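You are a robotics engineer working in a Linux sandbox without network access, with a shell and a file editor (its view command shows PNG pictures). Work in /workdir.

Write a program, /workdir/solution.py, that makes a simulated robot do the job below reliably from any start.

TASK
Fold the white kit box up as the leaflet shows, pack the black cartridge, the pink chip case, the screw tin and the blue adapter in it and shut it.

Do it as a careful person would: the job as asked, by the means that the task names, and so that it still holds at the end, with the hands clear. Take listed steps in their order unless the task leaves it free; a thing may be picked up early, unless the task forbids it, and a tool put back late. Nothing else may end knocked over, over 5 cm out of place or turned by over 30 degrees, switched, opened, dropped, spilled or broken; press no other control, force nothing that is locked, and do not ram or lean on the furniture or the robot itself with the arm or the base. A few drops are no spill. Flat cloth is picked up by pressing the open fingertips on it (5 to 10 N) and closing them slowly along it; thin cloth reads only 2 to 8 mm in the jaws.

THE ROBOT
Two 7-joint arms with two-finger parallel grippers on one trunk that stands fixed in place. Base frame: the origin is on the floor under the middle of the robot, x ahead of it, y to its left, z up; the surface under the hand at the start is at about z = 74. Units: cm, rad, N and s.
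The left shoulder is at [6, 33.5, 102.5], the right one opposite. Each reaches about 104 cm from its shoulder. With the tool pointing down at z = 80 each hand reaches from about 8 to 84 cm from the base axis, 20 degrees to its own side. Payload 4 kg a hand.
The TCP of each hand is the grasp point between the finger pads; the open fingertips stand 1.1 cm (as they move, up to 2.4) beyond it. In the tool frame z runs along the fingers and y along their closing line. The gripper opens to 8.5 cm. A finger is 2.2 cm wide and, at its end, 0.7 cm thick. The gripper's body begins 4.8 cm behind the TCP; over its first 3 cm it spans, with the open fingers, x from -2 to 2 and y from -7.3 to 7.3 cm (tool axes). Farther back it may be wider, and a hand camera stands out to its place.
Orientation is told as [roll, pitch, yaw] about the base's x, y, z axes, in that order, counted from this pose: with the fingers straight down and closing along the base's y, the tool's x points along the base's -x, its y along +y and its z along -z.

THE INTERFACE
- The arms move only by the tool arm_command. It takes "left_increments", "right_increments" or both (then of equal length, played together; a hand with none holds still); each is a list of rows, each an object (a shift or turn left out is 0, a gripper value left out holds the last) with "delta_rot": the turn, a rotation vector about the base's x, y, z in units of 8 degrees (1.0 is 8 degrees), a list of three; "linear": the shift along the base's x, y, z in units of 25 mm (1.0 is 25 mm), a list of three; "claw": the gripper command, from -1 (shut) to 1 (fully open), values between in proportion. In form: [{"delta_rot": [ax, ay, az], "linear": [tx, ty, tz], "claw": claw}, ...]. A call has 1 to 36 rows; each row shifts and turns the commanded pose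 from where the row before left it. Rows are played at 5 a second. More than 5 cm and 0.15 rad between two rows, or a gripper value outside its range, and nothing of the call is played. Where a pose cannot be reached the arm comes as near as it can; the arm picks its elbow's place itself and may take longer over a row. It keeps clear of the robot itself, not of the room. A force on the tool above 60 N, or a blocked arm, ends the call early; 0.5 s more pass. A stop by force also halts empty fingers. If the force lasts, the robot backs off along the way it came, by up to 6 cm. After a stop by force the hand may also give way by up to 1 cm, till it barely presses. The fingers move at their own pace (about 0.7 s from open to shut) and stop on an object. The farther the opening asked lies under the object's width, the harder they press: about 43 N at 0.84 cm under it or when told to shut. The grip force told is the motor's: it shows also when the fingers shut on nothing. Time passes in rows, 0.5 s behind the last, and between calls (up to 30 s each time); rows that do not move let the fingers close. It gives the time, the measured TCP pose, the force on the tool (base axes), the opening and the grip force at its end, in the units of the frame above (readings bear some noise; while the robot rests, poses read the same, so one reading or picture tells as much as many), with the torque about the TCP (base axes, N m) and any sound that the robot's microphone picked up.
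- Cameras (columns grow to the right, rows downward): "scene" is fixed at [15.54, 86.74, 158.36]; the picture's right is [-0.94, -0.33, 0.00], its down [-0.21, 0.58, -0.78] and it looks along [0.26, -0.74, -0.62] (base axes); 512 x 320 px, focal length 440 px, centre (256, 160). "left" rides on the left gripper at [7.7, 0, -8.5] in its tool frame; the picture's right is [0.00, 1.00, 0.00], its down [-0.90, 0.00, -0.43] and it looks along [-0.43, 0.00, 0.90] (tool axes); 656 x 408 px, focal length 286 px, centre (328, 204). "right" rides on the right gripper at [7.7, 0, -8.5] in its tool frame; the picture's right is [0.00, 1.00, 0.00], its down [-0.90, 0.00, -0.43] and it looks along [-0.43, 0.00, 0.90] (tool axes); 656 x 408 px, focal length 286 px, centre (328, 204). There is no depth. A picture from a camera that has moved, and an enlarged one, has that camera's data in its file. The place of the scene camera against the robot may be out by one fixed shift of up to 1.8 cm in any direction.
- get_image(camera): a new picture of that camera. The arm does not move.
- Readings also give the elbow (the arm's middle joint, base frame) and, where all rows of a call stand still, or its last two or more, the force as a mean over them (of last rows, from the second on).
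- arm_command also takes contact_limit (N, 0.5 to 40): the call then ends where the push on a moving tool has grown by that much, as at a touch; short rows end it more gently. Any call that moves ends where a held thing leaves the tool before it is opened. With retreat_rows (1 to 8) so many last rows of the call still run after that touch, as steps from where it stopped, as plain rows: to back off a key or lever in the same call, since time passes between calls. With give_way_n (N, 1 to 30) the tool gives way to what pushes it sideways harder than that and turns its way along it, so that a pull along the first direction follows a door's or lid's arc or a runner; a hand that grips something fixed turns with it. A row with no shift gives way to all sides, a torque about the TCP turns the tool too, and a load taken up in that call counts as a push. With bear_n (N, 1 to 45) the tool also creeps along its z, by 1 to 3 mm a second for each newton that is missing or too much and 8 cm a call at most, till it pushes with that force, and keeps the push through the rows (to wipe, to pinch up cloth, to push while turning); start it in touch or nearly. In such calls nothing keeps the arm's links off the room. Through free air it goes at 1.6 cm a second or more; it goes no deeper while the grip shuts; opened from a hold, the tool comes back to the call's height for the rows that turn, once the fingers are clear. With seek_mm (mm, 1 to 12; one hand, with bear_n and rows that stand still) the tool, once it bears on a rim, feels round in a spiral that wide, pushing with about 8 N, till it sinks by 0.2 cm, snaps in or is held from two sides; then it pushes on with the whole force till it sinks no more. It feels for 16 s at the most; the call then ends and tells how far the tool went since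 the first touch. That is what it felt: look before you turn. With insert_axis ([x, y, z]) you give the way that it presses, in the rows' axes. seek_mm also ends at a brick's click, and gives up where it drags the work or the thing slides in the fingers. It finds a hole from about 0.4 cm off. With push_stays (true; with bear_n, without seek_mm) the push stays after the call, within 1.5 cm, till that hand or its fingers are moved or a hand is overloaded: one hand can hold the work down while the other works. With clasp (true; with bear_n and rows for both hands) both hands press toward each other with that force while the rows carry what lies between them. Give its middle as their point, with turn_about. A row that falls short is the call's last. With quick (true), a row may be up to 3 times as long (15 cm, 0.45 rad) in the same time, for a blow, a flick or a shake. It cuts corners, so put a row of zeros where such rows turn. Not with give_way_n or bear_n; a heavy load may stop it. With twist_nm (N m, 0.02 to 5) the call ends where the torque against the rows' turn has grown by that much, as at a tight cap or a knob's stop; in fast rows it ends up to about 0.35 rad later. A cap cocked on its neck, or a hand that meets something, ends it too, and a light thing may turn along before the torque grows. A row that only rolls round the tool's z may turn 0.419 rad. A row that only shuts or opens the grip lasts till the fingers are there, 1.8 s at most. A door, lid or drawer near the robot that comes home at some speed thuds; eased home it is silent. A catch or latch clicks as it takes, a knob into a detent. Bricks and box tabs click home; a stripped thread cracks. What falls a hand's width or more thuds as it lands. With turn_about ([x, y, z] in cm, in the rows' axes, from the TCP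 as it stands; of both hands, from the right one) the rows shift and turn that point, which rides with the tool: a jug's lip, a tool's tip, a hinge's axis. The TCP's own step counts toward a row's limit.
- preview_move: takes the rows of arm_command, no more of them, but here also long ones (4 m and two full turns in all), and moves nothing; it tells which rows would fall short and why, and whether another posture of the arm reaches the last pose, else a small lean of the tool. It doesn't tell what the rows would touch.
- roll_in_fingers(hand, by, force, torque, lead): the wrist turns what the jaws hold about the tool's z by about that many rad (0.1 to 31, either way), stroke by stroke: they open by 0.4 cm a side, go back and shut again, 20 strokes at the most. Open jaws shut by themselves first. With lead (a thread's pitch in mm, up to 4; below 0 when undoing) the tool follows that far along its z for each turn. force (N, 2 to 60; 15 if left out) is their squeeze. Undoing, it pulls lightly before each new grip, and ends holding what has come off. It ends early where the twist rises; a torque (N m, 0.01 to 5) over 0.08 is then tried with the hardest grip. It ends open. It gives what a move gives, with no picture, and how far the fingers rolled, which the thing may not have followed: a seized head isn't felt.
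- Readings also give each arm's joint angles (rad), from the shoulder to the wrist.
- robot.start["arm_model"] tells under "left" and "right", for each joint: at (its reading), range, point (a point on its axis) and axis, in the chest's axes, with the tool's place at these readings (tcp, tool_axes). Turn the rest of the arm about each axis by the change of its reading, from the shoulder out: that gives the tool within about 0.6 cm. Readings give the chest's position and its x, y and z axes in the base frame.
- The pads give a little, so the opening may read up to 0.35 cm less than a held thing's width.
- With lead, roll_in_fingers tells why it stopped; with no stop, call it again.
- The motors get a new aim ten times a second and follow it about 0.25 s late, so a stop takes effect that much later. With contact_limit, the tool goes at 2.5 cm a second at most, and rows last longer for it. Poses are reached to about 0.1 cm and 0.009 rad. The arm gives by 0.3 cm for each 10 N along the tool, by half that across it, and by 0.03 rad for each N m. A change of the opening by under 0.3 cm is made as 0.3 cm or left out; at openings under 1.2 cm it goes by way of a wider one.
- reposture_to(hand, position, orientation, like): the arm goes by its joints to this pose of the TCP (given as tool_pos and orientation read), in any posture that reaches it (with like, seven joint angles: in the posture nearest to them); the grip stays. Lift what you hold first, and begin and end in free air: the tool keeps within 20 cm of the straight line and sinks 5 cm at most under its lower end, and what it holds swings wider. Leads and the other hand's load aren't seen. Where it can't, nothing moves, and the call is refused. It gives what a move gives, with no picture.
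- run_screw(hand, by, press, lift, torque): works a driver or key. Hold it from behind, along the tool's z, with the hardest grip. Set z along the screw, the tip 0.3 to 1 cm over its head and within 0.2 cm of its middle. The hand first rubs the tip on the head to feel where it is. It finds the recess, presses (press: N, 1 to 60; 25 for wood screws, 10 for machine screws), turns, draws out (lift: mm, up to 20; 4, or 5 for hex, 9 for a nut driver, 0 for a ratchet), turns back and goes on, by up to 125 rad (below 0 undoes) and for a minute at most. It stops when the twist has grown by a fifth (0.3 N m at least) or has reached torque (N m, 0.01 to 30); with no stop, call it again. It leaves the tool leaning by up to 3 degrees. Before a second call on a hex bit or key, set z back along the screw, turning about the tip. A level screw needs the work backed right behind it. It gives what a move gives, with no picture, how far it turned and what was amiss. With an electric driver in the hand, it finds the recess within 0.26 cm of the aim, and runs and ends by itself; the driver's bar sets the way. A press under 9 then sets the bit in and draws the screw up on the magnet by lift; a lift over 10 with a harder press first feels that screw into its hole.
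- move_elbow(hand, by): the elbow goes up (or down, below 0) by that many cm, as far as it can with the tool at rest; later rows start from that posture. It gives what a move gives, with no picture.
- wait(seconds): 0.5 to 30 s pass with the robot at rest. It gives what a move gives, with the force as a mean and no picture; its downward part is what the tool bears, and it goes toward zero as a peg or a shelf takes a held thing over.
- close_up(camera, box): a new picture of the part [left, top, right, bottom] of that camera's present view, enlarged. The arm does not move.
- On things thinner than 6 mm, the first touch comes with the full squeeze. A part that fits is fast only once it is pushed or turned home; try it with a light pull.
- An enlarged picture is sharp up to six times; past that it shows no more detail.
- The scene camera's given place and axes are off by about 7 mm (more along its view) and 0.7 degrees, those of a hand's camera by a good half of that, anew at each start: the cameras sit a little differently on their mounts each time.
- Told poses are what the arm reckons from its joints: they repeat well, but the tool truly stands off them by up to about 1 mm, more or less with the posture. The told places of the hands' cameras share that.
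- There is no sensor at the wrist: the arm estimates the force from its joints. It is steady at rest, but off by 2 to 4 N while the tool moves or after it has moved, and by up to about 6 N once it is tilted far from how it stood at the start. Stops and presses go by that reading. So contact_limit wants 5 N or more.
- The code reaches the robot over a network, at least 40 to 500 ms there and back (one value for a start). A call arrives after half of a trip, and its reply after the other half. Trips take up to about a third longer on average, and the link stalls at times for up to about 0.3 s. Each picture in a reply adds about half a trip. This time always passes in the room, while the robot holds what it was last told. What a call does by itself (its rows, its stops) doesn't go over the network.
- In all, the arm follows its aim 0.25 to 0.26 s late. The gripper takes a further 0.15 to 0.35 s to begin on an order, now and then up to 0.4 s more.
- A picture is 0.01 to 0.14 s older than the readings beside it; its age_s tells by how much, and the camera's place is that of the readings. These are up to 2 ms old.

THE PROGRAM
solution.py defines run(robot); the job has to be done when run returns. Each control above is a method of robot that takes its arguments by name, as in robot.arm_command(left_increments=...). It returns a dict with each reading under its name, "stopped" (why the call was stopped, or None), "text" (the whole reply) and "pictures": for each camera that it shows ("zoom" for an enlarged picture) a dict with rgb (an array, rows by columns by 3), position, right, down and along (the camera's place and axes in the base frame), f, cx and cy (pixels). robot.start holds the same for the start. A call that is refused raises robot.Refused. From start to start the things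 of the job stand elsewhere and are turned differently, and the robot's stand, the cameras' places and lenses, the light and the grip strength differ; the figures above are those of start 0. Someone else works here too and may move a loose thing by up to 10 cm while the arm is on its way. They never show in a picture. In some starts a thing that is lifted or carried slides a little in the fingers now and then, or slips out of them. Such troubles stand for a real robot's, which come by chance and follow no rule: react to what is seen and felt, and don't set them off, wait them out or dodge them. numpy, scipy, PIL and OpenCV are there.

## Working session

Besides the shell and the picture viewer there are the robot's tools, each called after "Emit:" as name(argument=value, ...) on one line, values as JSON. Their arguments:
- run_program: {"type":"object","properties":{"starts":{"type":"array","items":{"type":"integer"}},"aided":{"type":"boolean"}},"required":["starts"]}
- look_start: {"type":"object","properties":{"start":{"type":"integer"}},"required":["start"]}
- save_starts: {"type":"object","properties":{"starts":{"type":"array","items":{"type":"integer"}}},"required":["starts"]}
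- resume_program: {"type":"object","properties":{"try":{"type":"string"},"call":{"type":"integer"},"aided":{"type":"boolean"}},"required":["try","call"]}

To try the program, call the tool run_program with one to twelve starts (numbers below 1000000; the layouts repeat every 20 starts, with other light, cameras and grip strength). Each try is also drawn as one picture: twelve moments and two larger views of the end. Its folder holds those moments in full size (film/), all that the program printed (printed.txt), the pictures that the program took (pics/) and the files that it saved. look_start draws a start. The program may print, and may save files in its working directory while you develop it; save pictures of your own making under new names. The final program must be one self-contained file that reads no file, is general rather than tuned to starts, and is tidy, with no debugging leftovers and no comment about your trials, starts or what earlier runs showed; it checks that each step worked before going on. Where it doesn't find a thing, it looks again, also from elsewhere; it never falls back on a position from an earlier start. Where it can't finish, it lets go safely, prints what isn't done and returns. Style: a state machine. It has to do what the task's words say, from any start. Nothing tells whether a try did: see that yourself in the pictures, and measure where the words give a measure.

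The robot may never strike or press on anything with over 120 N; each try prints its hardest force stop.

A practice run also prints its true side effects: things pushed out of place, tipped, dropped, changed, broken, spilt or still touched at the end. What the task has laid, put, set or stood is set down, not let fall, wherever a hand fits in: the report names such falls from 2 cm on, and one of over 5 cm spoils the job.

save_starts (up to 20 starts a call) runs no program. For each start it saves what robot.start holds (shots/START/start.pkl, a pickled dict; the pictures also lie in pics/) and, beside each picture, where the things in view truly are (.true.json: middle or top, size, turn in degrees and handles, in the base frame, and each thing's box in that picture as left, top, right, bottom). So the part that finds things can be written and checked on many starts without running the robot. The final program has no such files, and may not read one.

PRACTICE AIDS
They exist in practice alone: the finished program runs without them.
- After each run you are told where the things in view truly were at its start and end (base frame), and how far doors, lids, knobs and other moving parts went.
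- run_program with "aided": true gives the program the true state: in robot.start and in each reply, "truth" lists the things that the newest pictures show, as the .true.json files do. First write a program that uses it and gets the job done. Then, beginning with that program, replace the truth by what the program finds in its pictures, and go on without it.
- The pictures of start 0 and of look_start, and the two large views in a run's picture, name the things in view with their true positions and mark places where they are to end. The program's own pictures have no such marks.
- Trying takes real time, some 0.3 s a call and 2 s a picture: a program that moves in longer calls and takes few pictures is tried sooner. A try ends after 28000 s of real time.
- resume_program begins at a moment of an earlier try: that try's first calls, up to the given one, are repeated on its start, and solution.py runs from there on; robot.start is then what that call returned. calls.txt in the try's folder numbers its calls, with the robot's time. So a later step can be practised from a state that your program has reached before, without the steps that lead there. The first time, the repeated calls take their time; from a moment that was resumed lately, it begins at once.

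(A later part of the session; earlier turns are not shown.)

```bash
cd /workdir && cat src/1_base.py src/2_arms.py src/3_box.py
```

```text
"""Fold the flat kit box, pack its four parts and shut it.

Lengths are in cm, angles in degrees, heights above the table. The box frame has its origin
in the middle of the box's floor, u toward the lid and v to the left of that.

A hand's pose is (x, y, z, azimuth, lean, gap): where its fingertips are, the direction in which
its camera stands out, how far its body leans that way, and how far the fingers are open.
"""
from contextlib import suppress
from itertools import product

import cv2
import numpy as np
from scipy.spatial.transform import Rotation

TABLE = 74.0
HANDS = ('left', 'right')
SIDE = {'left': 1, 'right': -1}
OTHER = {'left': 'right', 'right': 'left'}


class Trouble(Exception):
    """A step did not go as it should."""


class Slip(Trouble):
    """Something has left the fingers."""


def sin(degrees):
    return np.sin(np.radians(degrees))


def cos(degrees):
    return np.cos(np.radians(degrees))


def heading(degrees):
    return np.stack([cos(degrees), sin(degrees)], -1)


def bearing(vector):
    return np.degrees(np.arctan2(vector[..., 1], vector[..., 0]))


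def wrap(degrees, period=360):
    return (degrees + period / 2) % period - period / 2


def length(vector):
    return np.linalg.norm(vector, axis=-1)


def placed(pose, points):
    """Points of the frame (x, y, turn) in the base frame; any further coordinate stays."""
    pose, points = np.asarray(pose, float), np.asarray(points, float)
    c, s = cos(pose[..., 2]), sin(pose[..., 2])
    u, v = points[..., 0], points[..., 1]
    x, y = pose[..., 0] + c * u - s * v, pose[..., 1] + s * u + c * v
    rest = [np.broadcast_to(points[..., k], x.shape) for k in range(2, points.shape[-1])]
    return np.stack([x, y] + rest, -1)


def local(pose, points):
    """Base-frame points (x, y) in the frame (x, y, turn)."""
    pose = np.asarray(pose, float)
    offset = np.asarray(points, float)[..., :2] - pose[..., :2]
    return placed(pose * [0, 0, -1], offset)


# ------------------------------------------------------------------------------------ the arms

FINGER = 1.1            # half the width of a finger
FULL_GAP = 8.5
TIP_TO_WRIST = 33.35
UPPER_ARM, FOREARM = 42.1, 31.4
SHOULDER = {hand: np.array([6.0, 33.5 * SIDE[hand], 102.5 - TABLE]) for hand in HANDS}
TOOL_DOWN = np.diag([-1.0, 1.0, -1.0])
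CAMERA = np.array([7.7, 0.0, -8.5])                         # in the tool's frame
USUAL_SHOULDER = (-0.4, 0.55, -1.0)                         # the first three joints
ELBOW_SWING = np.array([-0.55, 0, -1, 0, 0.75, 0, -0.6])    # how the joints turn as an elbow swings outward


def tool_axes(azimuth, lean):
    c, s, cl, sl = cos(azimuth), sin(azimuth), cos(lean), sin(lean)
    return np.array([[cl * c, s, -sl * c], [cl * s, -c, -sl * s], [-sl, 0.0, -cl]])


def tip_beyond_tcp(gap):
    return np.sqrt(5.75 ** 2 - (gap / 2 - 0.56) ** 2) - 3.32


def tool_up(pose):
    azimuth, lean = pose[..., 3], pose[..., 4]
    return np.stack([sin(lean) * cos(azimuth), sin(lean) * sin(azimuth), cos(lean)], -1)


def camera_of(pose):
    return pose[:3] + tool_axes(pose[3], pose[4]) @ (CAMERA - [0, 0, tip_beyond_tcp(pose[5])])


def wrist_of(pose):
    return pose[..., :3] + TIP_TO_WRIST * tool_up(pose)


def elbow_of(hand, pose):
    """Where the elbow settles for a pose: above the line to the wrist and a little outward."""
    span = wrist_of(pose) - SHOULDER[hand]
    distance = length(span)[..., None]
    along = span / distance
    foot = np.minimum((distance ** 2 + UPPER_ARM ** 2 - FOREARM ** 2) / (2 * distance), UPPER_ARM)
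    out = np.array([0.0, 0.3 * SIDE[hand], 1.0])
    out = out - (along @ out)[..., None] * along
    return SHOULDER[hand] + foot * along + np.sqrt(UPPER_ARM ** 2 - foot ** 2) * out / length(out)[..., None]


def strain(hand, pose):
    """0 for a pose that the arm takes with ease; it grows as the arm nears its limits."""
    wrist = wrist_of(pose)
    distance = length(wrist - SHOULDER[hand])
    forearm = elbow_of(hand, pose) - wrist
    bend = np.degrees(np.arccos(np.clip(np.sum(forearm * tool_up(pose), -1) / length(forearm), -1, 1)))
    excess = [distance - 69.5, 27.5 - distance, (bend - 106) / 3, 15 - length(wrist[..., :2])]
    return np.maximum(excess, 0).sum(0)


def room_between(poses):
    """How near the middle lines of the two arms come to each other, with the hands in these poses."""
    joints = {hand: (SHOULDER[hand], elbow_of(hand, pose), wrist_of(pose), pose[..., :3]) for hand, pose in poses.items()}
    rooms = []
    for hand, (_, elbow, wrist, _) in joints.items():
        other = joints[OTHER[hand]]
        for point, (start, end) in product((wrist, (wrist + elbow) / 2), zip(other, other[1:])):
            share = np.sum((point - start) * (end - start), -1) / length(end - start) ** 2
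            rooms.append(length(point - start - np.clip(share, 0, 1)[..., None] * (end - start)))
    return np.min(rooms, 0)


def roll_room(hand, pose):
    """How far the hand is from the end of its roll, where its camera points at the elbow."""
    return np.abs(wrap(pose[..., 3] - bearing(elbow_of(hand, pose) - wrist_of(pose))))


def within_reach(hand, pose):
    """The pose, drawn toward the shoulder at the same height if it lies too far out."""
    span = wrist_of(pose) - SHOULDER[hand]
    share = min(np.sqrt(72 ** 2 - span[2] ** 2) / length(span[:2]), 1)
    return pose + np.r_[(share - 1) * span[:2], 0, 0, 0, 0]


def altered(pose, **values):
    pose = np.array(pose, float)
    for key, value in values.items():
        pose[('x', 'y', 'z', 'azimuth', 'lean', 'gap').index(key)] = value
    return pose


class Arms:
    """Moves the fingertips along straight lines and keeps track of what has been commanded."""

    def __init__(self, robot):
        self.robot = robot
        self.reading = robot.start
        self.pose, self.sent = {}, {}
        self.missed = {hand: [] for hand in HANDS}      # poses at which a hand fell short
        self.clicks = 0
        for hand in HANDS:
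            self.adopt_reading(hand, min(self.gap(hand), FULL_GAP))

    def gap(self, hand):
        return float(self.reading[hand + '_grip_width'])

    def force(self, hand):
        return np.array(self.reading[hand + '_force'], float)

    def tcp(self, hand):
        axes = Rotation.from_euler('xyz', self.reading[hand + '_orientation']).as_matrix() @ TOOL_DOWN
        return np.array(self.reading[hand + '_tool_pos']) - [0, 0, TABLE], axes

    def tip(self, hand):
        point, axes = self.tcp(hand)
        return point + axes[:, 2] * tip_beyond_tcp(self.gap(hand))

    def strain(self, hand, pose):
        """A pose's strain, and more of it near where this hand has fallen short before."""
        offsets = [length(wrist_of(pose) - wrist_of(missed)) + 0.05 * np.abs(wrap(pose[..., 3] - missed[3]))
                   for missed in self.missed[hand]]
        return strain(hand, pose) + sum(5 * np.maximum(1 - offset / 14, 0) for offset in offsets)

    def adopt_reading(self, hand, gap):
        point, axes = self.sent[hand] = self.tcp(hand)
        azimuth = np.degrees(np.arctan2(axes[0, 1], -axes[1, 1]))
        lean = np.degrees(np.arcsin(-axes[2, 0]))
        self.pose[hand] = np.r_[point + axes[:, 2] * tip_beyond_tcp(gap), azimuth, lean, gap]

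    def row_to(self, hand, pose):
        axes = tool_axes(pose[3], pose[4])
        point = pose[:3] - axes[:, 2] * tip_beyond_tcp(pose[5])
        last_point, last_axes = self.sent[hand]
        self.pose[hand], self.sent[hand] = pose, (point, axes)
        turn = np.degrees(Rotation.from_matrix(axes @ last_axes.T).as_rotvec())
        return {'linear': ((point - last_point) / 2.5).tolist(), 'delta_rot': (turn / 8).tolist(),
                'claw': float(np.clip(2 * pose[5] / FULL_GAP - 1, -1, 1))}

    def move(self, paths, step=3.0, dwell=0.0, touch=None, turn=8.0, exact=True):
        """Lead each hand through its list of poses, by `step` cm and `turn` degrees a row.

        The lists are played together. With `touch` (N) the move ends at a contact and returns True.
        Unless it has to be `exact`, it may also end where a hand falls short of a pose.
        """
        last = {hand: self.pose[hand] for hand in paths}
        track = []
        for index in range(max(len(path) for path in paths.values())):
            change = {}
            for hand, path in paths.items():
                change[hand] = np.array(path[min(index, len(path) - 1)], float) - last[hand]
                change[hand][3] = wrap(change[hand][3])
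            count = max(max(length(c[:3]) / step, length(c[3:5]) / turn, 1) for c in change.values())
            count = int(np.ceil(count - 1e-6))
            track += [{hand: last[hand] + change[hand] * k / count for hand in paths} for k in range(1, count + 1)]
            last = track[-1]
        track += [last] * int(round(5 * dwell))
        options = {'contact_limit': touch} if touch else {}
        for first in range(0, len(track), 36):
            rows = {hand + '_increments': [self.row_to(hand, poses[hand]) for poses in track[first:first + 36]]
                    for hand in paths}
            if self.play(rows, options, exact):
                return True
        return False

    def play(self, rows, options, exact):
        hands = [hand for hand in HANDS if hand + '_increments' in rows]
        try:
            self.reading = self.robot.arm_command(**rows, **options)
        except self.robot.Refused as refusal:
            for hand in hands:
                self.adopt_reading(hand, self.pose[hand][5])
            raise Trouble(f'a move was refused ({refusal})')
        text, stopped = self.reading['text'], self.reading['stopped']
        self.clicks += sum(line.count('click') for line in text.splitlines() if line.startswith('heard'))
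        short = [hand for hand in hands if f'{hand} hand out of reach' in text]
        for hand in hands if stopped or short else ():
            self.adopt_reading(hand, self.pose[hand][5])
        if short and exact:
            self.missed[short[0]].append(self.pose[short[0]])
            raise Trouble(f'the {short[0]} hand could not reach its pose')
        if stopped and not options:
            raise (Slip if 'left the tool' in stopped else Trouble)(f'a move was stopped ({stopped})')
        return bool(stopped or short)

    def lower(self, goals, touch=10):
        """Go down slowly to these poses, at which nothing should touch the hands."""
        if self.move({hand: [goal] for hand, goal in goals.items()}, step=0.5, dwell=0.2, touch=touch):
            raise Trouble('a hand met something on its way down')

    def set_gap(self, hand, gap):
        self.move({hand: [altered(self.pose[hand], gap=gap)]}, dwell=0.8)

    def lift(self, height, hands=HANDS):
        """Draw the hands straight up; one after the other where the arms are in each other's way."""
        for group in [hands] + 2 * [[hand] for hand in hands]:
            low = [hand for hand in group if self.pose[hand][2] < height - 0.3]
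            if low:
                self.move({hand: [altered(self.pose[hand], z=height)] for hand in low}, step=3.0, exact=False)
                self.catch_up(low)
        if min(self.pose[hand][2] for hand in hands) < 7:
            raise Trouble('a hand cannot be lifted clear')

    def catch_up(self, hands):
        """Go on from where these free hands are, if that is not where they were sent."""
        for hand in hands:
            if length(self.tcp(hand)[0] - self.sent[hand][0]) > 0.3:
                self.adopt_reading(hand, self.pose[hand][5])

    def reposture(self, hand, joints):
        """Bring an arm into the posture nearest to these joint angles, with its hand ending where it is."""
        with suppress(self.robot.Refused):
            self.reading = self.robot.reposture_to(hand=hand, position=self.reading[hand + '_tool_pos'],
                                                   orientation=self.reading[hand + '_orientation'], like=joints.tolist())
            self.adopt_reading(hand, self.pose[hand][5])

    def swing_elbow_out(self, hand):
        """Take an elbow that points inward out of the other arm's way."""
        joints = np.array(self.reading[hand + '_joint angles'])
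        if joints[2] > -0.25:
            self.reposture(hand, joints + (joints[2] + 0.6) * ELBOW_SWING)

    def turn_shoulder_forward(self, hand):
        """Turn round a shoulder that is bent over backward, which leaves its first joint too little room."""
        joints = np.array(self.reading[hand + '_joint angles'])
        if joints[1] < 0 and abs(joints[0]) > np.pi / 2:
            self.reposture(hand, np.r_[USUAL_SHOULDER, joints[3:]])

    def last_joint(self, hand, goal, turn):
        """The angle that the hand's last joint will have when it has gone to a pose with this turn."""
        elbow = np.array(self.reading[hand + '_elbow']) - [0, 0, TABLE]
        swing = wrap(bearing(elbow_of(hand, goal) - wrist_of(goal)) - bearing(elbow - wrist_of(self.pose[hand])))
        return np.degrees(self.reading[hand + '_joint angles'][6]) - SIDE[hand] * (turn - swing)

    def roll_to(self, hand, goal):
        """The turn that brings the hand to a pose without passing the end of its last joint."""
        turn = wrap(goal[3] - self.pose[hand][3])
        joint = self.last_joint(hand, goal, turn)
        return turn - SIDE[hand] * (wrap(joint - 12) + 12 - joint)

    def waiting_pose(self, hand, poses, height):
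        """An easy pose for this hand that leaves the other one room to go through these poses."""
        now, side = self.pose[hand], SIDE[hand]
        aside = max(np.max(side * np.array(poses)[:, 1]) + 32, side * now[1], 10)
        pose = altered(now, x=np.clip(now[0], 36, 52), y=side * aside, z=max(now[2], height), lean=0)
        joint = self.last_joint(hand, pose, 0)
        return altered(pose, azimuth=now[3] + side * (joint - np.clip(joint, -120, 120)))

    def make_way(self, hand, poses):
        """Take the other hand out of the way if this one would come near it in these poses."""
        other = OTHER[hand]
        goal = self.waiting_pose(other, poses, self.pose[other][2])
        if abs(goal[1] - self.pose[other][1]) > 3:
            self.move({other: [goal]}, step=4.4)

    def travel(self, goals, height, middle):
        """Bring the hands over to new poses at a safe height, turning them on their own sides.

        `middle` is the y that divides these sides. A hand without a goal waits on its side.
        """
        self.lift(height)
        goals = {hand: within_reach(hand, np.array(goal, float)) for hand, goal in goals.items()}
        paths = {}
        for hand in HANDS:
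            now, side = self.pose[hand], SIDE[hand]
            goal = goals[hand] if hand in goals else self.waiting_pose(hand, [(0, middle), goals[OTHER[hand]][:2]], height)
            turn = self.roll_to(hand, goal)
            start, end = (np.array([np.clip(pose[0], 36, 56), side * max(side * middle + 22, side * pose[1]),
                                    max(pose[2], height), now[3] + turned, 0, goal[5]])
                          for pose, turned in ((now, np.clip(turn, -15, 15)), (goal, turn)))
            near = abs(turn) < 20 and length(goal[:2] - now[:2]) < 8
            paths[hand] = [] if near else list(np.linspace(start, end, 4)) if hand in goals else [goal]
            paths[hand] += [goal]
        self.move(paths, step=4.4, dwell=0.2, exact=False)
        self.catch_up(HANDS)
        if any(length(self.pose[hand][:3] - goal[:3]) > 1 or abs(wrap(self.pose[hand][3] - goal[3])) > 10
               for hand, goal in goals.items()):
            self.move({hand: [path[-1]] for hand, path in paths.items()}, dwell=0.2)
# ------------------------------------------------------------------------------------- the box

CARD = 0.3              # thickness of the card
WALL = 4.3              # from a wall's foot crease to its top crease
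FLOOR_U, FLOOR_V = 7.41, 8.65
SIDE_HEIGHT = 4.35
EAR_U = 7.06
WALL_TOP, INNER_WALL = 0.69, 4.15
LID, LID_V = 13.81, 8.22
FLAP = 3.44
FLAP_U = FLOOR_U + WALL + LID
FRONT_RIM = (-7.06, 4.6)    # u and height of the finished front wall's top


def mirrored(outline):
    return [(u, -v) for u, v in outline[::-1]]


def symmetric(outline):
    return outline + mirrored(outline)


def make_panels():
    """name: (parent, point on its crease, crease axis, outline), all as they lie in the flat blank."""
    panels = {
        'floor': (None, (0, 0), (0, 1), symmetric([(7.41, 8.65), (-7.41, 8.65)])),
        'front wall': ('floor', (-7.41, 0), (0, 1), symmetric([(-7.41, 8.9), (-11.71, 8.9)])),
        'wall top': ('front wall', (-11.71, 0), (0, 1), symmetric([(-11.71, 8.45), (-12.4, 8.45)])),
        'inner wall': ('wall top', (-12.4, 0), (0, 1), symmetric([(-12.4, 8.45), (-16.55, 8.2)])),
        'back wall': ('floor', (7.41, 0), (0, -1), symmetric([(11.71, 8.72), (7.41, 8.72)])),
        'lid': ('back wall', (11.71, 0), (0, -1), symmetric([(25.52, 8.25), (11.71, 8.25)])),
        'lid flap': ('lid', (25.52, 0), (0, -1), symmetric([(28.95, 6.6), (25.52, 7.8)]))}
    for side in HANDS:
        sign = SIDE[side]
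        flip = list if sign > 0 else mirrored
        panels[side + ' side'] = ('floor', (0, sign * FLOOR_V), (sign, 0),
                                  flip([(-7.06, 8.65), (7.06, 8.65), (7.06, 13.0), (-7.06, 13.0)]))
        panels[side + ' front ear'] = (side + ' side', (-EAR_U, 0), (0, 1), flip(
            [(-7.06, 9.0), (-7.06, 12.85), (-10.7, 12.85), (-12.7, 11.85), (-12.7, 9.0)]))
        panels[side + ' back ear'] = (side + ' side', (EAR_U, 0), (0, -1), flip(
            [(7.06, 9.0), (12.15, 9.0), (12.15, 11.85), (10.15, 12.85), (7.06, 12.85)]))
        panels[side + ' lid wing'] = ('lid', (0, sign * LID_V), (sign, 0), flip(
            [(12.35, 8.22), (24.95, 8.22), (23.55, 11.72), (16.3, 11.72), (14.0, 10.5), (13.1, 9.75), (12.5, 8.95)]))
    return panels


PANELS = make_panels()
CREASES = list(PANELS)[1:]
LOCKED = {'left side': 90, 'right side': 90, 'left front ear': 90, 'right front ear': 90,
          'front wall': 89, 'wall top': 88, 'inner wall': 91}
SHUT = {'back wall': 89, 'lid': 92}
RAISED = {'back wall': 46, 'lid': 42, 'lid flap': 31}      # where the creases of the standing lid spring back to


def panel_frames(angle):
    """name: (rotation, shift) that take a panel from its place in the blank to its place in the box."""
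    frames = {}
    for name, (parent, point, axis, _) in PANELS.items():
        outer, shift = frames[parent] if parent else (np.eye(3), np.array([0, 0, CARD / 2]))
        cross = np.array([[0, 0, axis[1]], [0, 0, -axis[0]], [-axis[1], axis[0], 0]])
        turn = np.eye(3) + sin(angle[name]) * cross + (1 - cos(angle[name])) * cross @ cross
        point = np.array([*point, 0.0])
        frames[name] = outer @ turn, shift + outer @ (point - turn @ point)
    return frames


def along_path(corners, spacing):
    """Points on the straight lines through these corners, at most `spacing` apart."""
    corners = np.asarray(corners, float)
    legs = [np.linspace(a, b, int(length((b - a)[:3]) / spacing) + 1, endpoint=False) for a, b in zip(corners, corners[1:])]
    return np.concatenate(legs + [corners[-1:]])


class Box:
    """What is known of the box: its pose (x, y, turn) and the angle of each crease."""

    def __init__(self, pose=None, angle=()):
        self.pose = pose
        self.angle = {**dict.fromkeys(PANELS, 0.0), **dict(angle)}

    def points(self):
        """Points on the edges of all panels, in the box frame."""
        return np.concatenate([along_path(PANELS[name][3] + PANELS[name][3][:1], 0.8) @ turn[:, :2].T + shift
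                               for name, (turn, shift) in panel_frames(self.angle).items()])

    def top(self):
        return self.points()[:, 2].max()

    def holds(self, part):
        return bool(self.front_locked() and np.all(np.abs(local(self.pose, part)) < [6.5, 8]))

    def front_edge_height(self):
        slopes = np.cumsum([self.angle[name] for name in ('front wall', 'wall top', 'inner wall')])
        return sin(slopes) @ [WALL, WALL_TOP, INNER_WALL] + 4 * (slopes[-1] > 90)

    def front_locked(self):
        return self.angle['front wall'] > 80 and self.angle['wall top'] + self.angle['inner wall'] > 165

    def lid_down(self):
        return self.angle['back wall'] + self.angle['lid'] < 30

    def flap_tucked(self):
        return self.angle['back wall'] + self.angle['lid'] > 168

    def is_shut(self):
        return self.angle['back wall'] + self.angle['lid'] > 179


def lid_point(back, lid, reach):
    """(u, z) on the lid's outer face, `reach` from its crease, at these angles of back wall and lid."""
    crease = np.array([FLOOR_U, CARD / 2]) + WALL * heading(back)
    return crease + reach * heading(back + lid) + CARD / 2 * heading(back + lid - 90)


def flap_edge(back, lid, flap):
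    """(u, z) of the flap's outer edge, at these angles of back wall, lid and flap."""
    slopes = np.cumsum([back, lid, flap])
    return np.dot([WALL, LID, FLAP], heading(slopes)) + [FLOOR_U, CARD / 2] + CARD / 2 * heading(slopes[-1] - 90)


def curl_point(front, curl, reach):
    """(-u, z) of a finger's lower edge that bears on the inner wall, `reach` from its crease.

    `front` is the front wall's angle, and `curl` how much further the inner wall is turned.
    """
    inner = front + curl
    crease = (np.array([FLOOR_U, CARD / 2]) + WALL * heading(front)
              + WALL_TOP * heading(front + min(90, 0.7 * curl)) + CARD / 2 * heading(inner - 90))
    point, edge = crease + reach * heading(inner), crease + INNER_WALL * heading(inner)
    return max(point[0], edge[0]), point[1]


# The parts: width (across which they are gripped), length, height, and their place (u, v) in the box.
PARTS = {'black cartridge': ((4.6, 5.8, 1.8), (-2.5, 3.0)),
         'pink chip case': ((3.8, 5.6, 2.0), (3.4, -3.5)),
         'screw tin': ((4.4, 4.4, 2.1), (3.5, 3.1)),
         'blue adapter': ((3.4, 5.4, 1.7), (-2.8, -3.6))}
ROUND_PART = 'screw tin'
GRIP_HEIGHT = 0.5       # of the fingertips above a part's foot
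```

```bash
cd /workdir && cat src/6_stance.py
```

```text
# ------------------------------------------------------------------------------------- folding

def rim(size, angle):
    """(along, z) of a panel's outer face, `size` from its crease, at this angle."""
    return size * heading(angle) + CARD / 2 * heading(angle - 90) + [0, CARD / 2]


class Stance:
    """Both hands, shut, on a line across a crease: one pushes from outside, one holds the box.

    A hand is led by the lower edge of the face that it turns to the other hand, through points
    (distance along the line, height, lean, distance to the left of the line).
    """

    def __init__(self, arms, box, name, pusher):
        self.arms, self.box, self.name, self.line = arms, box, name, LINES[name][0]
        self.pusher, self.holder = pusher, OTHER[pusher]
        self.frame = box.pose.copy()
        self.shift = self.table = 0.0       # what the pusher has felt of the true edge and table
        self.ground = 0.0                   # the height to which it has to be sent to touch the table
        self.above = self.hold = self.idle = None

    @property
    def outward(self):
        return np.r_[heading(self.frame[2] + self.line[2]), 0]

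    def pose(self, hand, along, z, lean=0.0, across=0.0):
        sign = 1 if hand == self.pusher else -1
        z = max(z - FINGER * sin(lean), FINGER * abs(sin(lean)) + min(z, -0.03)) + self.ground * (sign > 0)
        return line_pose(self.frame, self.line, along + self.shift + sign * FINGER * cos(lean), z, lean, across,
                         90 - 90 * sign)

    def lead(self, hand, points, step=0.6, dwell=0.0, touch=None):
        if self.arms.move({hand: [self.pose(hand, *point) for point in points]}, step, dwell, touch):
            raise Trouble('a finger has caught on the box')

    def push(self, points, counter=0.0, step=0.6, dwell=0.0):
        """Lead the pusher, while the holder bears `counter` cm against it to keep the box in place."""
        holds = [self.hold + np.r_[amount * self.outward, 0, 0, 0] for amount in np.broadcast_to(counter, len(points))]
        self.arms.move({self.pusher: [self.pose(self.pusher, *point) for point in points], self.holder: holds}, step, dwell)

    def lag(self):
        """How far the pusher is kept outside the place that it was sent to."""
        return (self.arms.tip(self.pusher) - self.arms.pose[self.pusher][:3]) @ self.outward

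    def rise(self):
        return self.arms.tip(self.pusher)[2] - self.table

    def span(self):
        return (self.arms.tip(self.pusher) - self.arms.tip(self.holder)) @ self.outward

    def load(self, hand):
        return self.arms.force(hand) - self.idle[hand]

    def approach(self, pusher_at, holder_at, height=HOVER):
        self.hover(self.pose(self.pusher, pusher_at, height), self.pose(self.holder, holder_at, height), height)

    def hover(self, pusher_pose, holder_pose, height):
        self.above = {self.pusher: pusher_pose, self.holder: holder_pose}
        self.arms.travel(self.above, height, np.mean([pose[1] for pose in self.above.values()]))

    def withdraw(self, height):
        """Go back up to where the hands came from, and open the fingers so that the cameras see between them."""
        self.arms.lift(HOVER)
        paths = {hand: [within_reach(hand, altered(pose, z=height, gap=FULL_GAP))] for hand, pose in self.above.items()}
        self.arms.move(paths, dwell=0.8, exact=False)

    def descend(self, pusher_point, holder_point):
        """Come down to these points, in the box's frame as it has last been seen."""
        self.frame = self.box.pose.copy()
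        self.come_down(self.pose(self.pusher, *pusher_point), self.pose(self.holder, *holder_point))

    def come_down(self, pusher_pose, holder_pose):
        goals = {self.pusher: pusher_pose, self.holder: holder_pose}
        self.arms.move({hand: [altered(goal, z=goal[2] + 4)] for hand, goal in goals.items()})
        self.arms.lower(goals, touch=14)
        self.idle = {hand: self.arms.force(hand) for hand in HANDS}

    def bear_down(self, force, pusher_at=None):
        """Press the box onto the table with the holder; the pusher feels for the table meanwhile."""
        now = self.arms.pose[self.holder]
        touching = CARD + FINGER * sin(now[4])
        self.hold = altered(now, z=touching - force / 19)
        paths = {self.holder: [self.hold]}
        if pusher_at is not None:
            paths[self.pusher] = [self.pose(self.pusher, pusher_at, -0.4)]
        self.arms.move(paths, step=0.5, dwell=0.4)
        felt = self.load(self.holder)[2]
        if felt < 0.4 * force:
            raise Trouble('the holding hand does not bear on the box')
        self.hold[2] = touching - force / 19 * np.clip(force / felt, 0.75, 1.5)
        if pusher_at is not None:
            self.table = self.ground = min(self.arms.tip(self.pusher)[2], 0.05)
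            if self.arms.tip(self.pusher)[2] > 0.3:
                raise Trouble('the pushing hand stands on something')

    def skim(self, along):
        """Slide the pusher to this place, and send it lower until it does touch the table there."""
        for _ in range(4):
            self.push([(along, 0)], step=0.4, dwell=0.2)
            if self.rise() < 0.05 or self.ground < -0.5:
                return
            self.ground -= min(self.rise(), 0.25)

    def feel_edge(self, edge):
        """Slide the pusher against the blank's edge and take over where it really is."""
        for depth in (0.7, 1.3):
            self.skim(edge + 0.6)
            self.push([(edge - depth, 0)], 0.4, step=0.4, dwell=0.2)
            if self.lag() > 0.35:
                self.shift += self.lag() - depth
                return
        raise Trouble('the edge of the blank is not where it was seen')

    def lift_edge(self, crease, size, angle, dwell, eased=1.5):
        """Press against the edge of a flat panel and take it up by friction, pressing harder each time that it slips.

        `eased` is how far the pusher is sent past the edge once that is off the table. Returns the
        span of the hands while the panel lay flat.
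        """
        self.feel_edge(crease + size)
        angles = np.linspace(0, angle, 9)[1:]
        sink = 0.2 + 2 * np.clip(self.rise(), 0, 0.25)      # in some postures the tip rides up under load
        for more in (0.0, 0.25, 0.5):
            if sink + more > 0.35:
                self.push([(crease + size + 0.5, 0), (crease + size + 0.4, -0.2)], step=0.4, dwell=0.2)
            self.push([(crease + size - 1.5 - more, -sink - more)], 0.55 * (1.5 + more), step=0.4, dwell=0.2)
            flat = self.span()
            depths = np.interp(angles, [3, 10], [1.5 + more, eased + more])
            self.push([rim(size, a) + [crease - depth, -0.05] for a, depth in zip(angles, depths)], 0.5 * depths,
                      step=0.5, dwell=dwell)
            if self.lag() > 0.2:
                return flat
            self.let_down(crease, size, angle)
        raise Trouble('the edge of the blank slips off the finger')

    def let_down(self, crease, size, angle):
        """Let a lifted edge spring back, and wait outside it."""
        self.push([rim(size, 0.8 * angle) + [crease + 0.2, 0], rim(size, 0.4 * angle) + [crease + 1.1, 0],
                   (crease + size + 1.1, 0)], step=0.9)

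    def fold_side(self):
        """Fold a side up from its present angle, and so far over that it springs back to its place."""
        size, angle, over = SIDE_HEIGHT, self.box.angle[self.name], 157
        if angle < 12:
            self.lift_edge(0, size, 40, 0.8)
            self.let_down(0, size, 40)
            angle = 16
        low = size * sin(16)
        angles = np.linspace(min(angle, 85), 90, 8)
        firm = np.interp(angles, [30, 70], [1.0, 0.4])
        start = rim(size, angles[0]) - [0, low]
        self.push([start + [0.6, 0]] + [rim(size, a) - [f, low] for a, f in zip(angles, firm)], np.r_[0, firm / 2])
        self.push([rim(size - low, a) for a in np.linspace(100, over, 6)], dwell=4.0)
        self.push([rim(size - low, a) for a in np.linspace(over, 100, 4)] + [(2.8, size - 0.7), (2.8, 8)], step=1.2)

    def fold_ear(self, end, side_angle):
        """Swing in the ear at one end (1 or -1) of a standing side."""
        def behind(angle, height=1.45):
            reach, normal = np.interp(angle, [60, 130], [4.3, 3.7]), np.abs(heading(angle))
            clear = CARD / 2 + max(normal @ [FINGER, 0.65], normal @ [0.72, 1.25])
            along = 1.3 * cos(side_angle) - reach * sin(angle) + clear * cos(angle)
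            return along - FINGER, height, 8, end * (EAR_U + reach * cos(angle) + clear * sin(angle))
        self.push([behind(-25, 8), behind(-25, 8), behind(-25, 2)], step=3.5)
        self.push([behind(a) for a in np.linspace(0, 147, 11)], step=1.3, dwell=2.4)
        self.push([behind(a) for a in np.linspace(125, 50, 4)] + [behind(50, 8)], step=2.2)

    def crease_wall_top(self):
        """Lift the front edge, then push it in by a measured way: any less breaks no crease, any more the wrong one."""
        size = WALL + WALL_TOP + INNER_WALL
        flat = self.lift_edge(FLOOR_U, size, 24, 0.2, eased=1.0)
        for _ in range(9):
            if flat - self.span() > 1.28:
                break
            self.arms.move({self.pusher: [self.arms.pose[self.pusher] - np.r_[0.15 * self.outward, 0, 0, 0]]}, dwell=0.4)
        self.let_down(FLOOR_U, size, 24)

    def curl_front_wall(self):
        """Raise the front wall, with its inner half curled over ahead of it."""
        edge = FLOOR_U + WALL + WALL_TOP + INNER_WALL
        self.push([(edge, 0), (edge - 0.8, 0)], [0, 0.4], step=0.4, dwell=0.2)
        # For each leg: the depth of the push, and keys of front wall's angle, curl and reach on the inner wall.
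        legs = [(0.85, [(0, 20, 2.0), (0, 30, 2.4), (0, 40, 2.6), (0, 50, 2.7)]),
                (0.7, [(2, 60, 2.6), (4, 70, 2.6), (8, 78, 2.6)]),
                (0.5, [(15, 80, 2.5), (25, 82, 2.5), (35, 84, 2.5)]),
                (0.2, [(45, 85, 2.6), (55, 87, 2.6), (65, 89, 2.6), (74, 92, 2.6)])]
        for depth, keys in legs:
            self.push([np.array(curl_point(*key)) - [depth, 0] for key in keys], 0.7 * (depth - 0.2), dwell=0.2)

    def draw(self, points, counter, step, dwell):
        """Lead the pusher by the lower edge of its outer face, and let it lean inward."""
        self.push([(along - 2 * FINGER, z, -lean) for along, z, lean in points], -counter, step, dwell)

    def turn_inner_wall_down(self):
        """Press the inner wall level onto the ears, then slide in along it and turn it down behind them."""
        for along in (7.55, 8.0, 8.45):     # a wall that leans inward binds on the sides, and its top does not turn
            self.draw([(along, 4.3, 0)], 0, 0.5, 0.4)
            if self.rise() < 4.9:
                break
        self.draw([(7.2, 4.45, 0), (4.7, 4.4, 0), (4.3, 3.2, 0), (4.4, 2.0, 0)], 0.1, 0.6, 0.2)

    def right_front_wall(self):
        """Stand up a curled front wall that has sprung back, flatten its top and follow its inner half down."""
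        self.push([(12, 2.6), (9, 3.5, 10), (7.9, 4.0, 22)], 0.2, dwell=0.2)
        self.push([(7.6, 4.7, 22), (7.3, 5.3, 22), (6.4, 5.45, 22)], 0.2, step=0.3, dwell=0.2)
        self.push([(6.0, 4.7, 12), (5.9, 4.2, 0)], 0.1, step=0.3, dwell=0.8)
        self.draw([(7.0, 4.3, 0), (6.0, 4.0, 0), (5.2, 3.3, 0), (4.7, 2.0, 0)], 0.1, 0.4, 0.2)

    def lock_front_wall(self):
        """Draw the inner wall forward until its tabs snap in, and press its top home."""
        self.hold[2] -= 0.45
        self.draw([(4.9, 1.1, 0), (5.4, 0.7, 0)], 0.6, 0.5, 0.8)
        self.draw([(6.2, 0.65, 4)], 0.9, 0.3, 0.6)
        clicks, ground = self.arms.clicks, self.ground
        for more in (0.0, 0.4, 0.8):
            for along, counter in ((7.0, 1.2), (7.8, 1.5), (8.4, 1.7), (9.0, 1.85)):
                self.draw([(along + more, 0.65, 8)], counter + more / 3, 0.3, 0.6)
                self.ground = ground - 0.6 * max(self.arms.tip(self.pusher)[2] - self.arms.pose[self.pusher][2], 0)
            self.ground = ground
            self.draw([(5.5, 0.7, 8)], 0.3, 0.5, 0.2)
            if self.arms.clicks >= clicks + 2:
                break
        self.hold[2] += 0.45
        self.draw([(5.0, 7.0, 0), (8.1, 5.5, 0)], 0.3, 1.0, 0.2)
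        self.draw([(8.1, 3.8, 0)], 0.3, 0.3, 0.6)
        self.draw([(8.1, 8.0, 0)], 0.0, 1.0, 0.0)

    def brace(self):
        """Set the holder on the front wall's rim, so that the tray neither slides nor tips."""
        self.lead(self.holder, [(-6.85, 4.95, 30), (-6.35, 3.95, 30)], step=0.5, dwell=0.4)
        if self.load(self.holder)[2] < 8:
            raise Trouble('the bracing hand has missed the front wall')

    def release_brace(self):
        self.lead(self.holder, [(-7.25, 5.15, 30), (-8.5, 7.0, 25), (-11.5, 8.0, 5)], step=1.0)

    def behind_lid(self, points, step=0.6, dwell=0.0, touch=None):
        """Lead the pusher through pairs of (u, z) and lean."""
        self.lead(self.pusher, [(*point, lean) for point, lean in points], step, dwell, touch)

    def tilt_lid(self, lid, flap):
        """Swing the lid up by the flap's edge, from these present angles, and let it come back: it then stays half open."""
        def edge(slope, bend, depth=0.3):
            back = min(0.15 * slope, 7.5)
            return flap_edge(back, slope - back, bend) - low * heading(max(slope + bend, 90)) - [depth, 0], 0
        low = min(flap_edge(0, lid, flap)[1] - 0.05, 1.7)
        slopes = np.linspace(lid, 86, 13)
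        bends = np.maximum(np.interp(slopes, [12, 45], [52, 28]), flap)
        bending = [edge(lid, bend) for bend in np.linspace(flap, bends[0], 4)]
        self.behind_lid([edge(lid, flap, -1.2)] + bending, 0.4, 0.2, touch=20)
        self.behind_lid(list(map(edge, slopes, bends)), 0.8, 1.0, touch=20)
        self.behind_lid([edge(slope, bends[-1], 0) for slope in np.linspace(80, 36, 6)] + [edge(32, bends[-1], -0.8)], 1.0)

    def raise_lid(self):
        """Push the half-open lid up and slide down its back to the table."""
        def corner(slope, lean):
            return lid_point(0.1 * slope, 0.9 * slope, LID + 0.15) - 1.7 * heading(90 - lean), lean
        self.behind_lid([corner(30, 17)], 1.0, touch=15)
        on_face = [(lid_point(8, lid, 12), 35) for lid in (62, 69)]
        self.behind_lid([corner(42, 18), corner(52, 22), corner(60, 28)] + on_face, 1.0, 0.2)
        self.behind_lid([(lid_point(back, 76 - back, reach), 35) for back, reach in ((6, 9), (4, 6), (2, 3))], 1.0, touch=25)
        self.behind_lid([((12.5, 0), 32), ((12.1, 0), 22)], 0.4)

    def lift_back_wall(self):
        """Take the lid's foot up by friction and let it come back: there is then room under it for the fingertip."""
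        def foot(back, depth):
            return lid_point(back, 90 - back, 0.35) - [depth, 0], 22
        self.behind_lid([((11.0, 0), 22)], 0.4, 0.4)
        self.behind_lid([foot(15, 0.8), foot(25, 0.7), foot(35, 0.55), foot(46, 0.45)], 0.3, 1.6)
        self.behind_lid([foot(36, -0.1), foot(24, -0.8), ((12.3, 0), 22)], 0.5, 0.2)

    def raise_back_wall(self):
        """Stand the back wall up, with the finger's face under the corner between it and the lid."""
        def under(back, depth, lean):
            return lid_point(back, 0, 0) - 1.05 * heading(90 - lean) - [depth, 0], lean
        self.behind_lid([((10.7, 0), 22), under(32, 0.6, 24)], 0.3, 0.2)
        self.behind_lid([under(45, 0.6, 26), under(60, 0.6, 26), under(75, 0.45, 20), under(90, 0.36, 10)], dwell=3.0)
        self.behind_lid([(lid_point(70, 0, -0.8), 20), (lid_point(50, 0, -0.8), 35), ((16, 4), 35), ((17, 12), 20)], 1.0)

    def bring_lid_over(self, back, lid):
        """Push the lid over next to its crease until the back wall stands, and bear on that corner."""
        self.behind_lid([(lid_point(back, lid, 1) + [2, 0.3], 35), (lid_point(back, lid + 6, 1), 35)], 0.8)
        keys = ((55, 48, 0.3, 35), (62, 48, 0.3, 32), (70, 48, 0.3, 30), (80, 52, 0.4, 30), (90, 52, 0.4, 30))
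        self.behind_lid([(lid_point(wall, max(bend, lid), 1) - [depth, 0], lean)
                         for wall, bend, depth, lean in keys if wall > back], dwell=0.4)
        self.behind_lid([(lid_point(90, 60, 1.6) - [0.3, 0], 30)], 0.3, 0.4)
        self.roll_lid(60)

    def roll_lid(self, lid, ahead=0.5):
        """Tilt the pusher, whose end lies flat across the lid's crease, and with it the lid."""
        self.behind_lid([(lid_point(90, lid, 1.6) - [ahead, 1.25], 90 - lid)], 0.4, 0.4)

    def tuck_flap(self, rest):
        """With the holder, bend the flap in by its edge; rubbing along that edge lets the lid slide down."""
        tips = [flap_edge(90, 72, flap) for flap in np.linspace(rest, 106, 7)]
        points = [(u + CARD / 2, max(z - 1.4, FRONT_RIM[1] + 0.35)) for u, z in tips]
        self.lead(self.holder, [np.add(points[0], [-1.5, 0])] + points, 0.5, 0.2)
        self.roll_lid(83, 0.75)
        u, z = points[-1]
        self.lead(self.holder, [(u, z, 0, 2.0), (u - 0.3, z, 0, -1.0), (-7.5, 5.4, 0, -1.0), (-8, 9, 10)], 0.5)

    def press_lid(self):
        """Press the lid home with the holder, which then is the last to let go of it."""
        self.lead(self.holder, [(-3.5, 9, 10), (-3.5, 6, 10), (-3.5, 4.5, 10)], dwell=2.0)
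        self.arms.lift(HOVER, [self.pusher])
        self.lead(self.holder, [(-3.5, 7, 10), (-6, HOVER, 10)], dwell=2.0)


class WingStance(Stance):
    """The holder bears on the box's floor, and the other hand takes a wing of the standing lid between its fingers."""

    GRIP = 9.4      # how far from the lid's crease a wing is taken

    def on_lid(self, reach):
        """(u, z) in the middle of the lid's card, `reach` from its crease, as the lid has last been seen."""
        back, lid = self.box.angle['back wall'], self.box.angle['lid']
        return lid_point(back, lid, reach) - CARD / 2 * heading(back + lid - 90)

    def at_wing(self, u, z, angle, reach, gap, lean=SWING_LEAN):
        """The pose with a finger on each side of a wing that stands at this angle, `reach` from its crease at (u, z)."""
        side = np.sign(self.line[2])
        line = u, side * LID_V, side * (90 + angle)
        return altered(line_pose(self.box.pose, line, reach, z, lean, facing=180), gap=gap)

    def approach_wing(self):
        u, _ = self.on_lid(self.GRIP)
        self.hover(self.at_wing(u, HIGH_HOVER, 0, 3.0, 5.0, lean=0), self.pose(self.holder, -8.2, HIGH_HOVER), HIGH_HOVER)

    def descend_to_wing(self):
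        self.frame = self.box.pose.copy()
        u, z = self.on_lid(self.GRIP)
        self.come_down(self.at_wing(u, z + 5, 0, 3.0, 5.0), self.pose(self.holder, -8.2, 1.8, 25))

    def swing_wing(self):
        """Pinch the wing and turn it in, as far as the inner finger has room."""
        arms, hand, rest = self.arms, self.pusher, self.box.angle[self.name]
        (upright, _), (u, z) = self.on_lid(0), self.on_lid(self.GRIP)
        arms.lower({hand: self.at_wing(u, z, rest, 2.4, 5.0)})
        arms.move({hand: [self.at_wing(upright, z, rest, 2.4, 5.0)]})
        arms.set_gap(hand, 3.5)
        arms.set_gap(hand, 0.1)
        arms.move({hand: [self.at_wing(upright, z, angle, 2.4, 0.1) for angle in np.linspace(rest, 108, 12)]}, dwell=3.0)
        arms.move({hand: [self.at_wing(upright, z, angle, 2.4, 0.1) for angle in np.linspace(100, 66, 5)]})
        arms.set_gap(hand, 2.8)
        arms.move({hand: [self.at_wing(upright, z + 4, 66, 6.0, 2.8)]}, step=1.0)

    def press_wing(self):
        """Slide the open fingers over the lid's edge and its half-folded wing, and press the two together."""
        def go(ahead, angle, reach, gap, dwell=0.0):
            pose = self.at_wing(u - ahead, z, angle, reach, gap, PRESS_LEAN)
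            for _ in range(4):      # the robot stops each time that the card slides on the pads
                with suppress(Slip):
                    return self.arms.move({self.pusher: [pose]}, 0.5, dwell)
        u, z = self.on_lid(self.GRIP)
        self.arms.move({self.pusher: [self.at_wing(u - 1.5, z + 4, 0, 6.5, 3.6),
                                      self.at_wing(u - 1.0, z, -20, 5.0, 3.6, PRESS_LEAN)]})
        go(0.7, -20, 2.2, 3.6)
        go(0.9, -20, 0.8, 3.6)
        go(1.3, -20, 0.3, 2.7, dwell=0.6)
        go(1.4, -15, -0.5, 2.7)
        go(1.3, 0, -2.2, 2.7)
        go(0.8, 0, -2.2, 1.25, dwell=4.0)
        go(1.3, 0, -2.2, 2.8, dwell=0.4)
        go(2.0, 0, -2.2, 5.2, dwell=0.6)
        go(2.0, 0, 3.5, 5.2)
```

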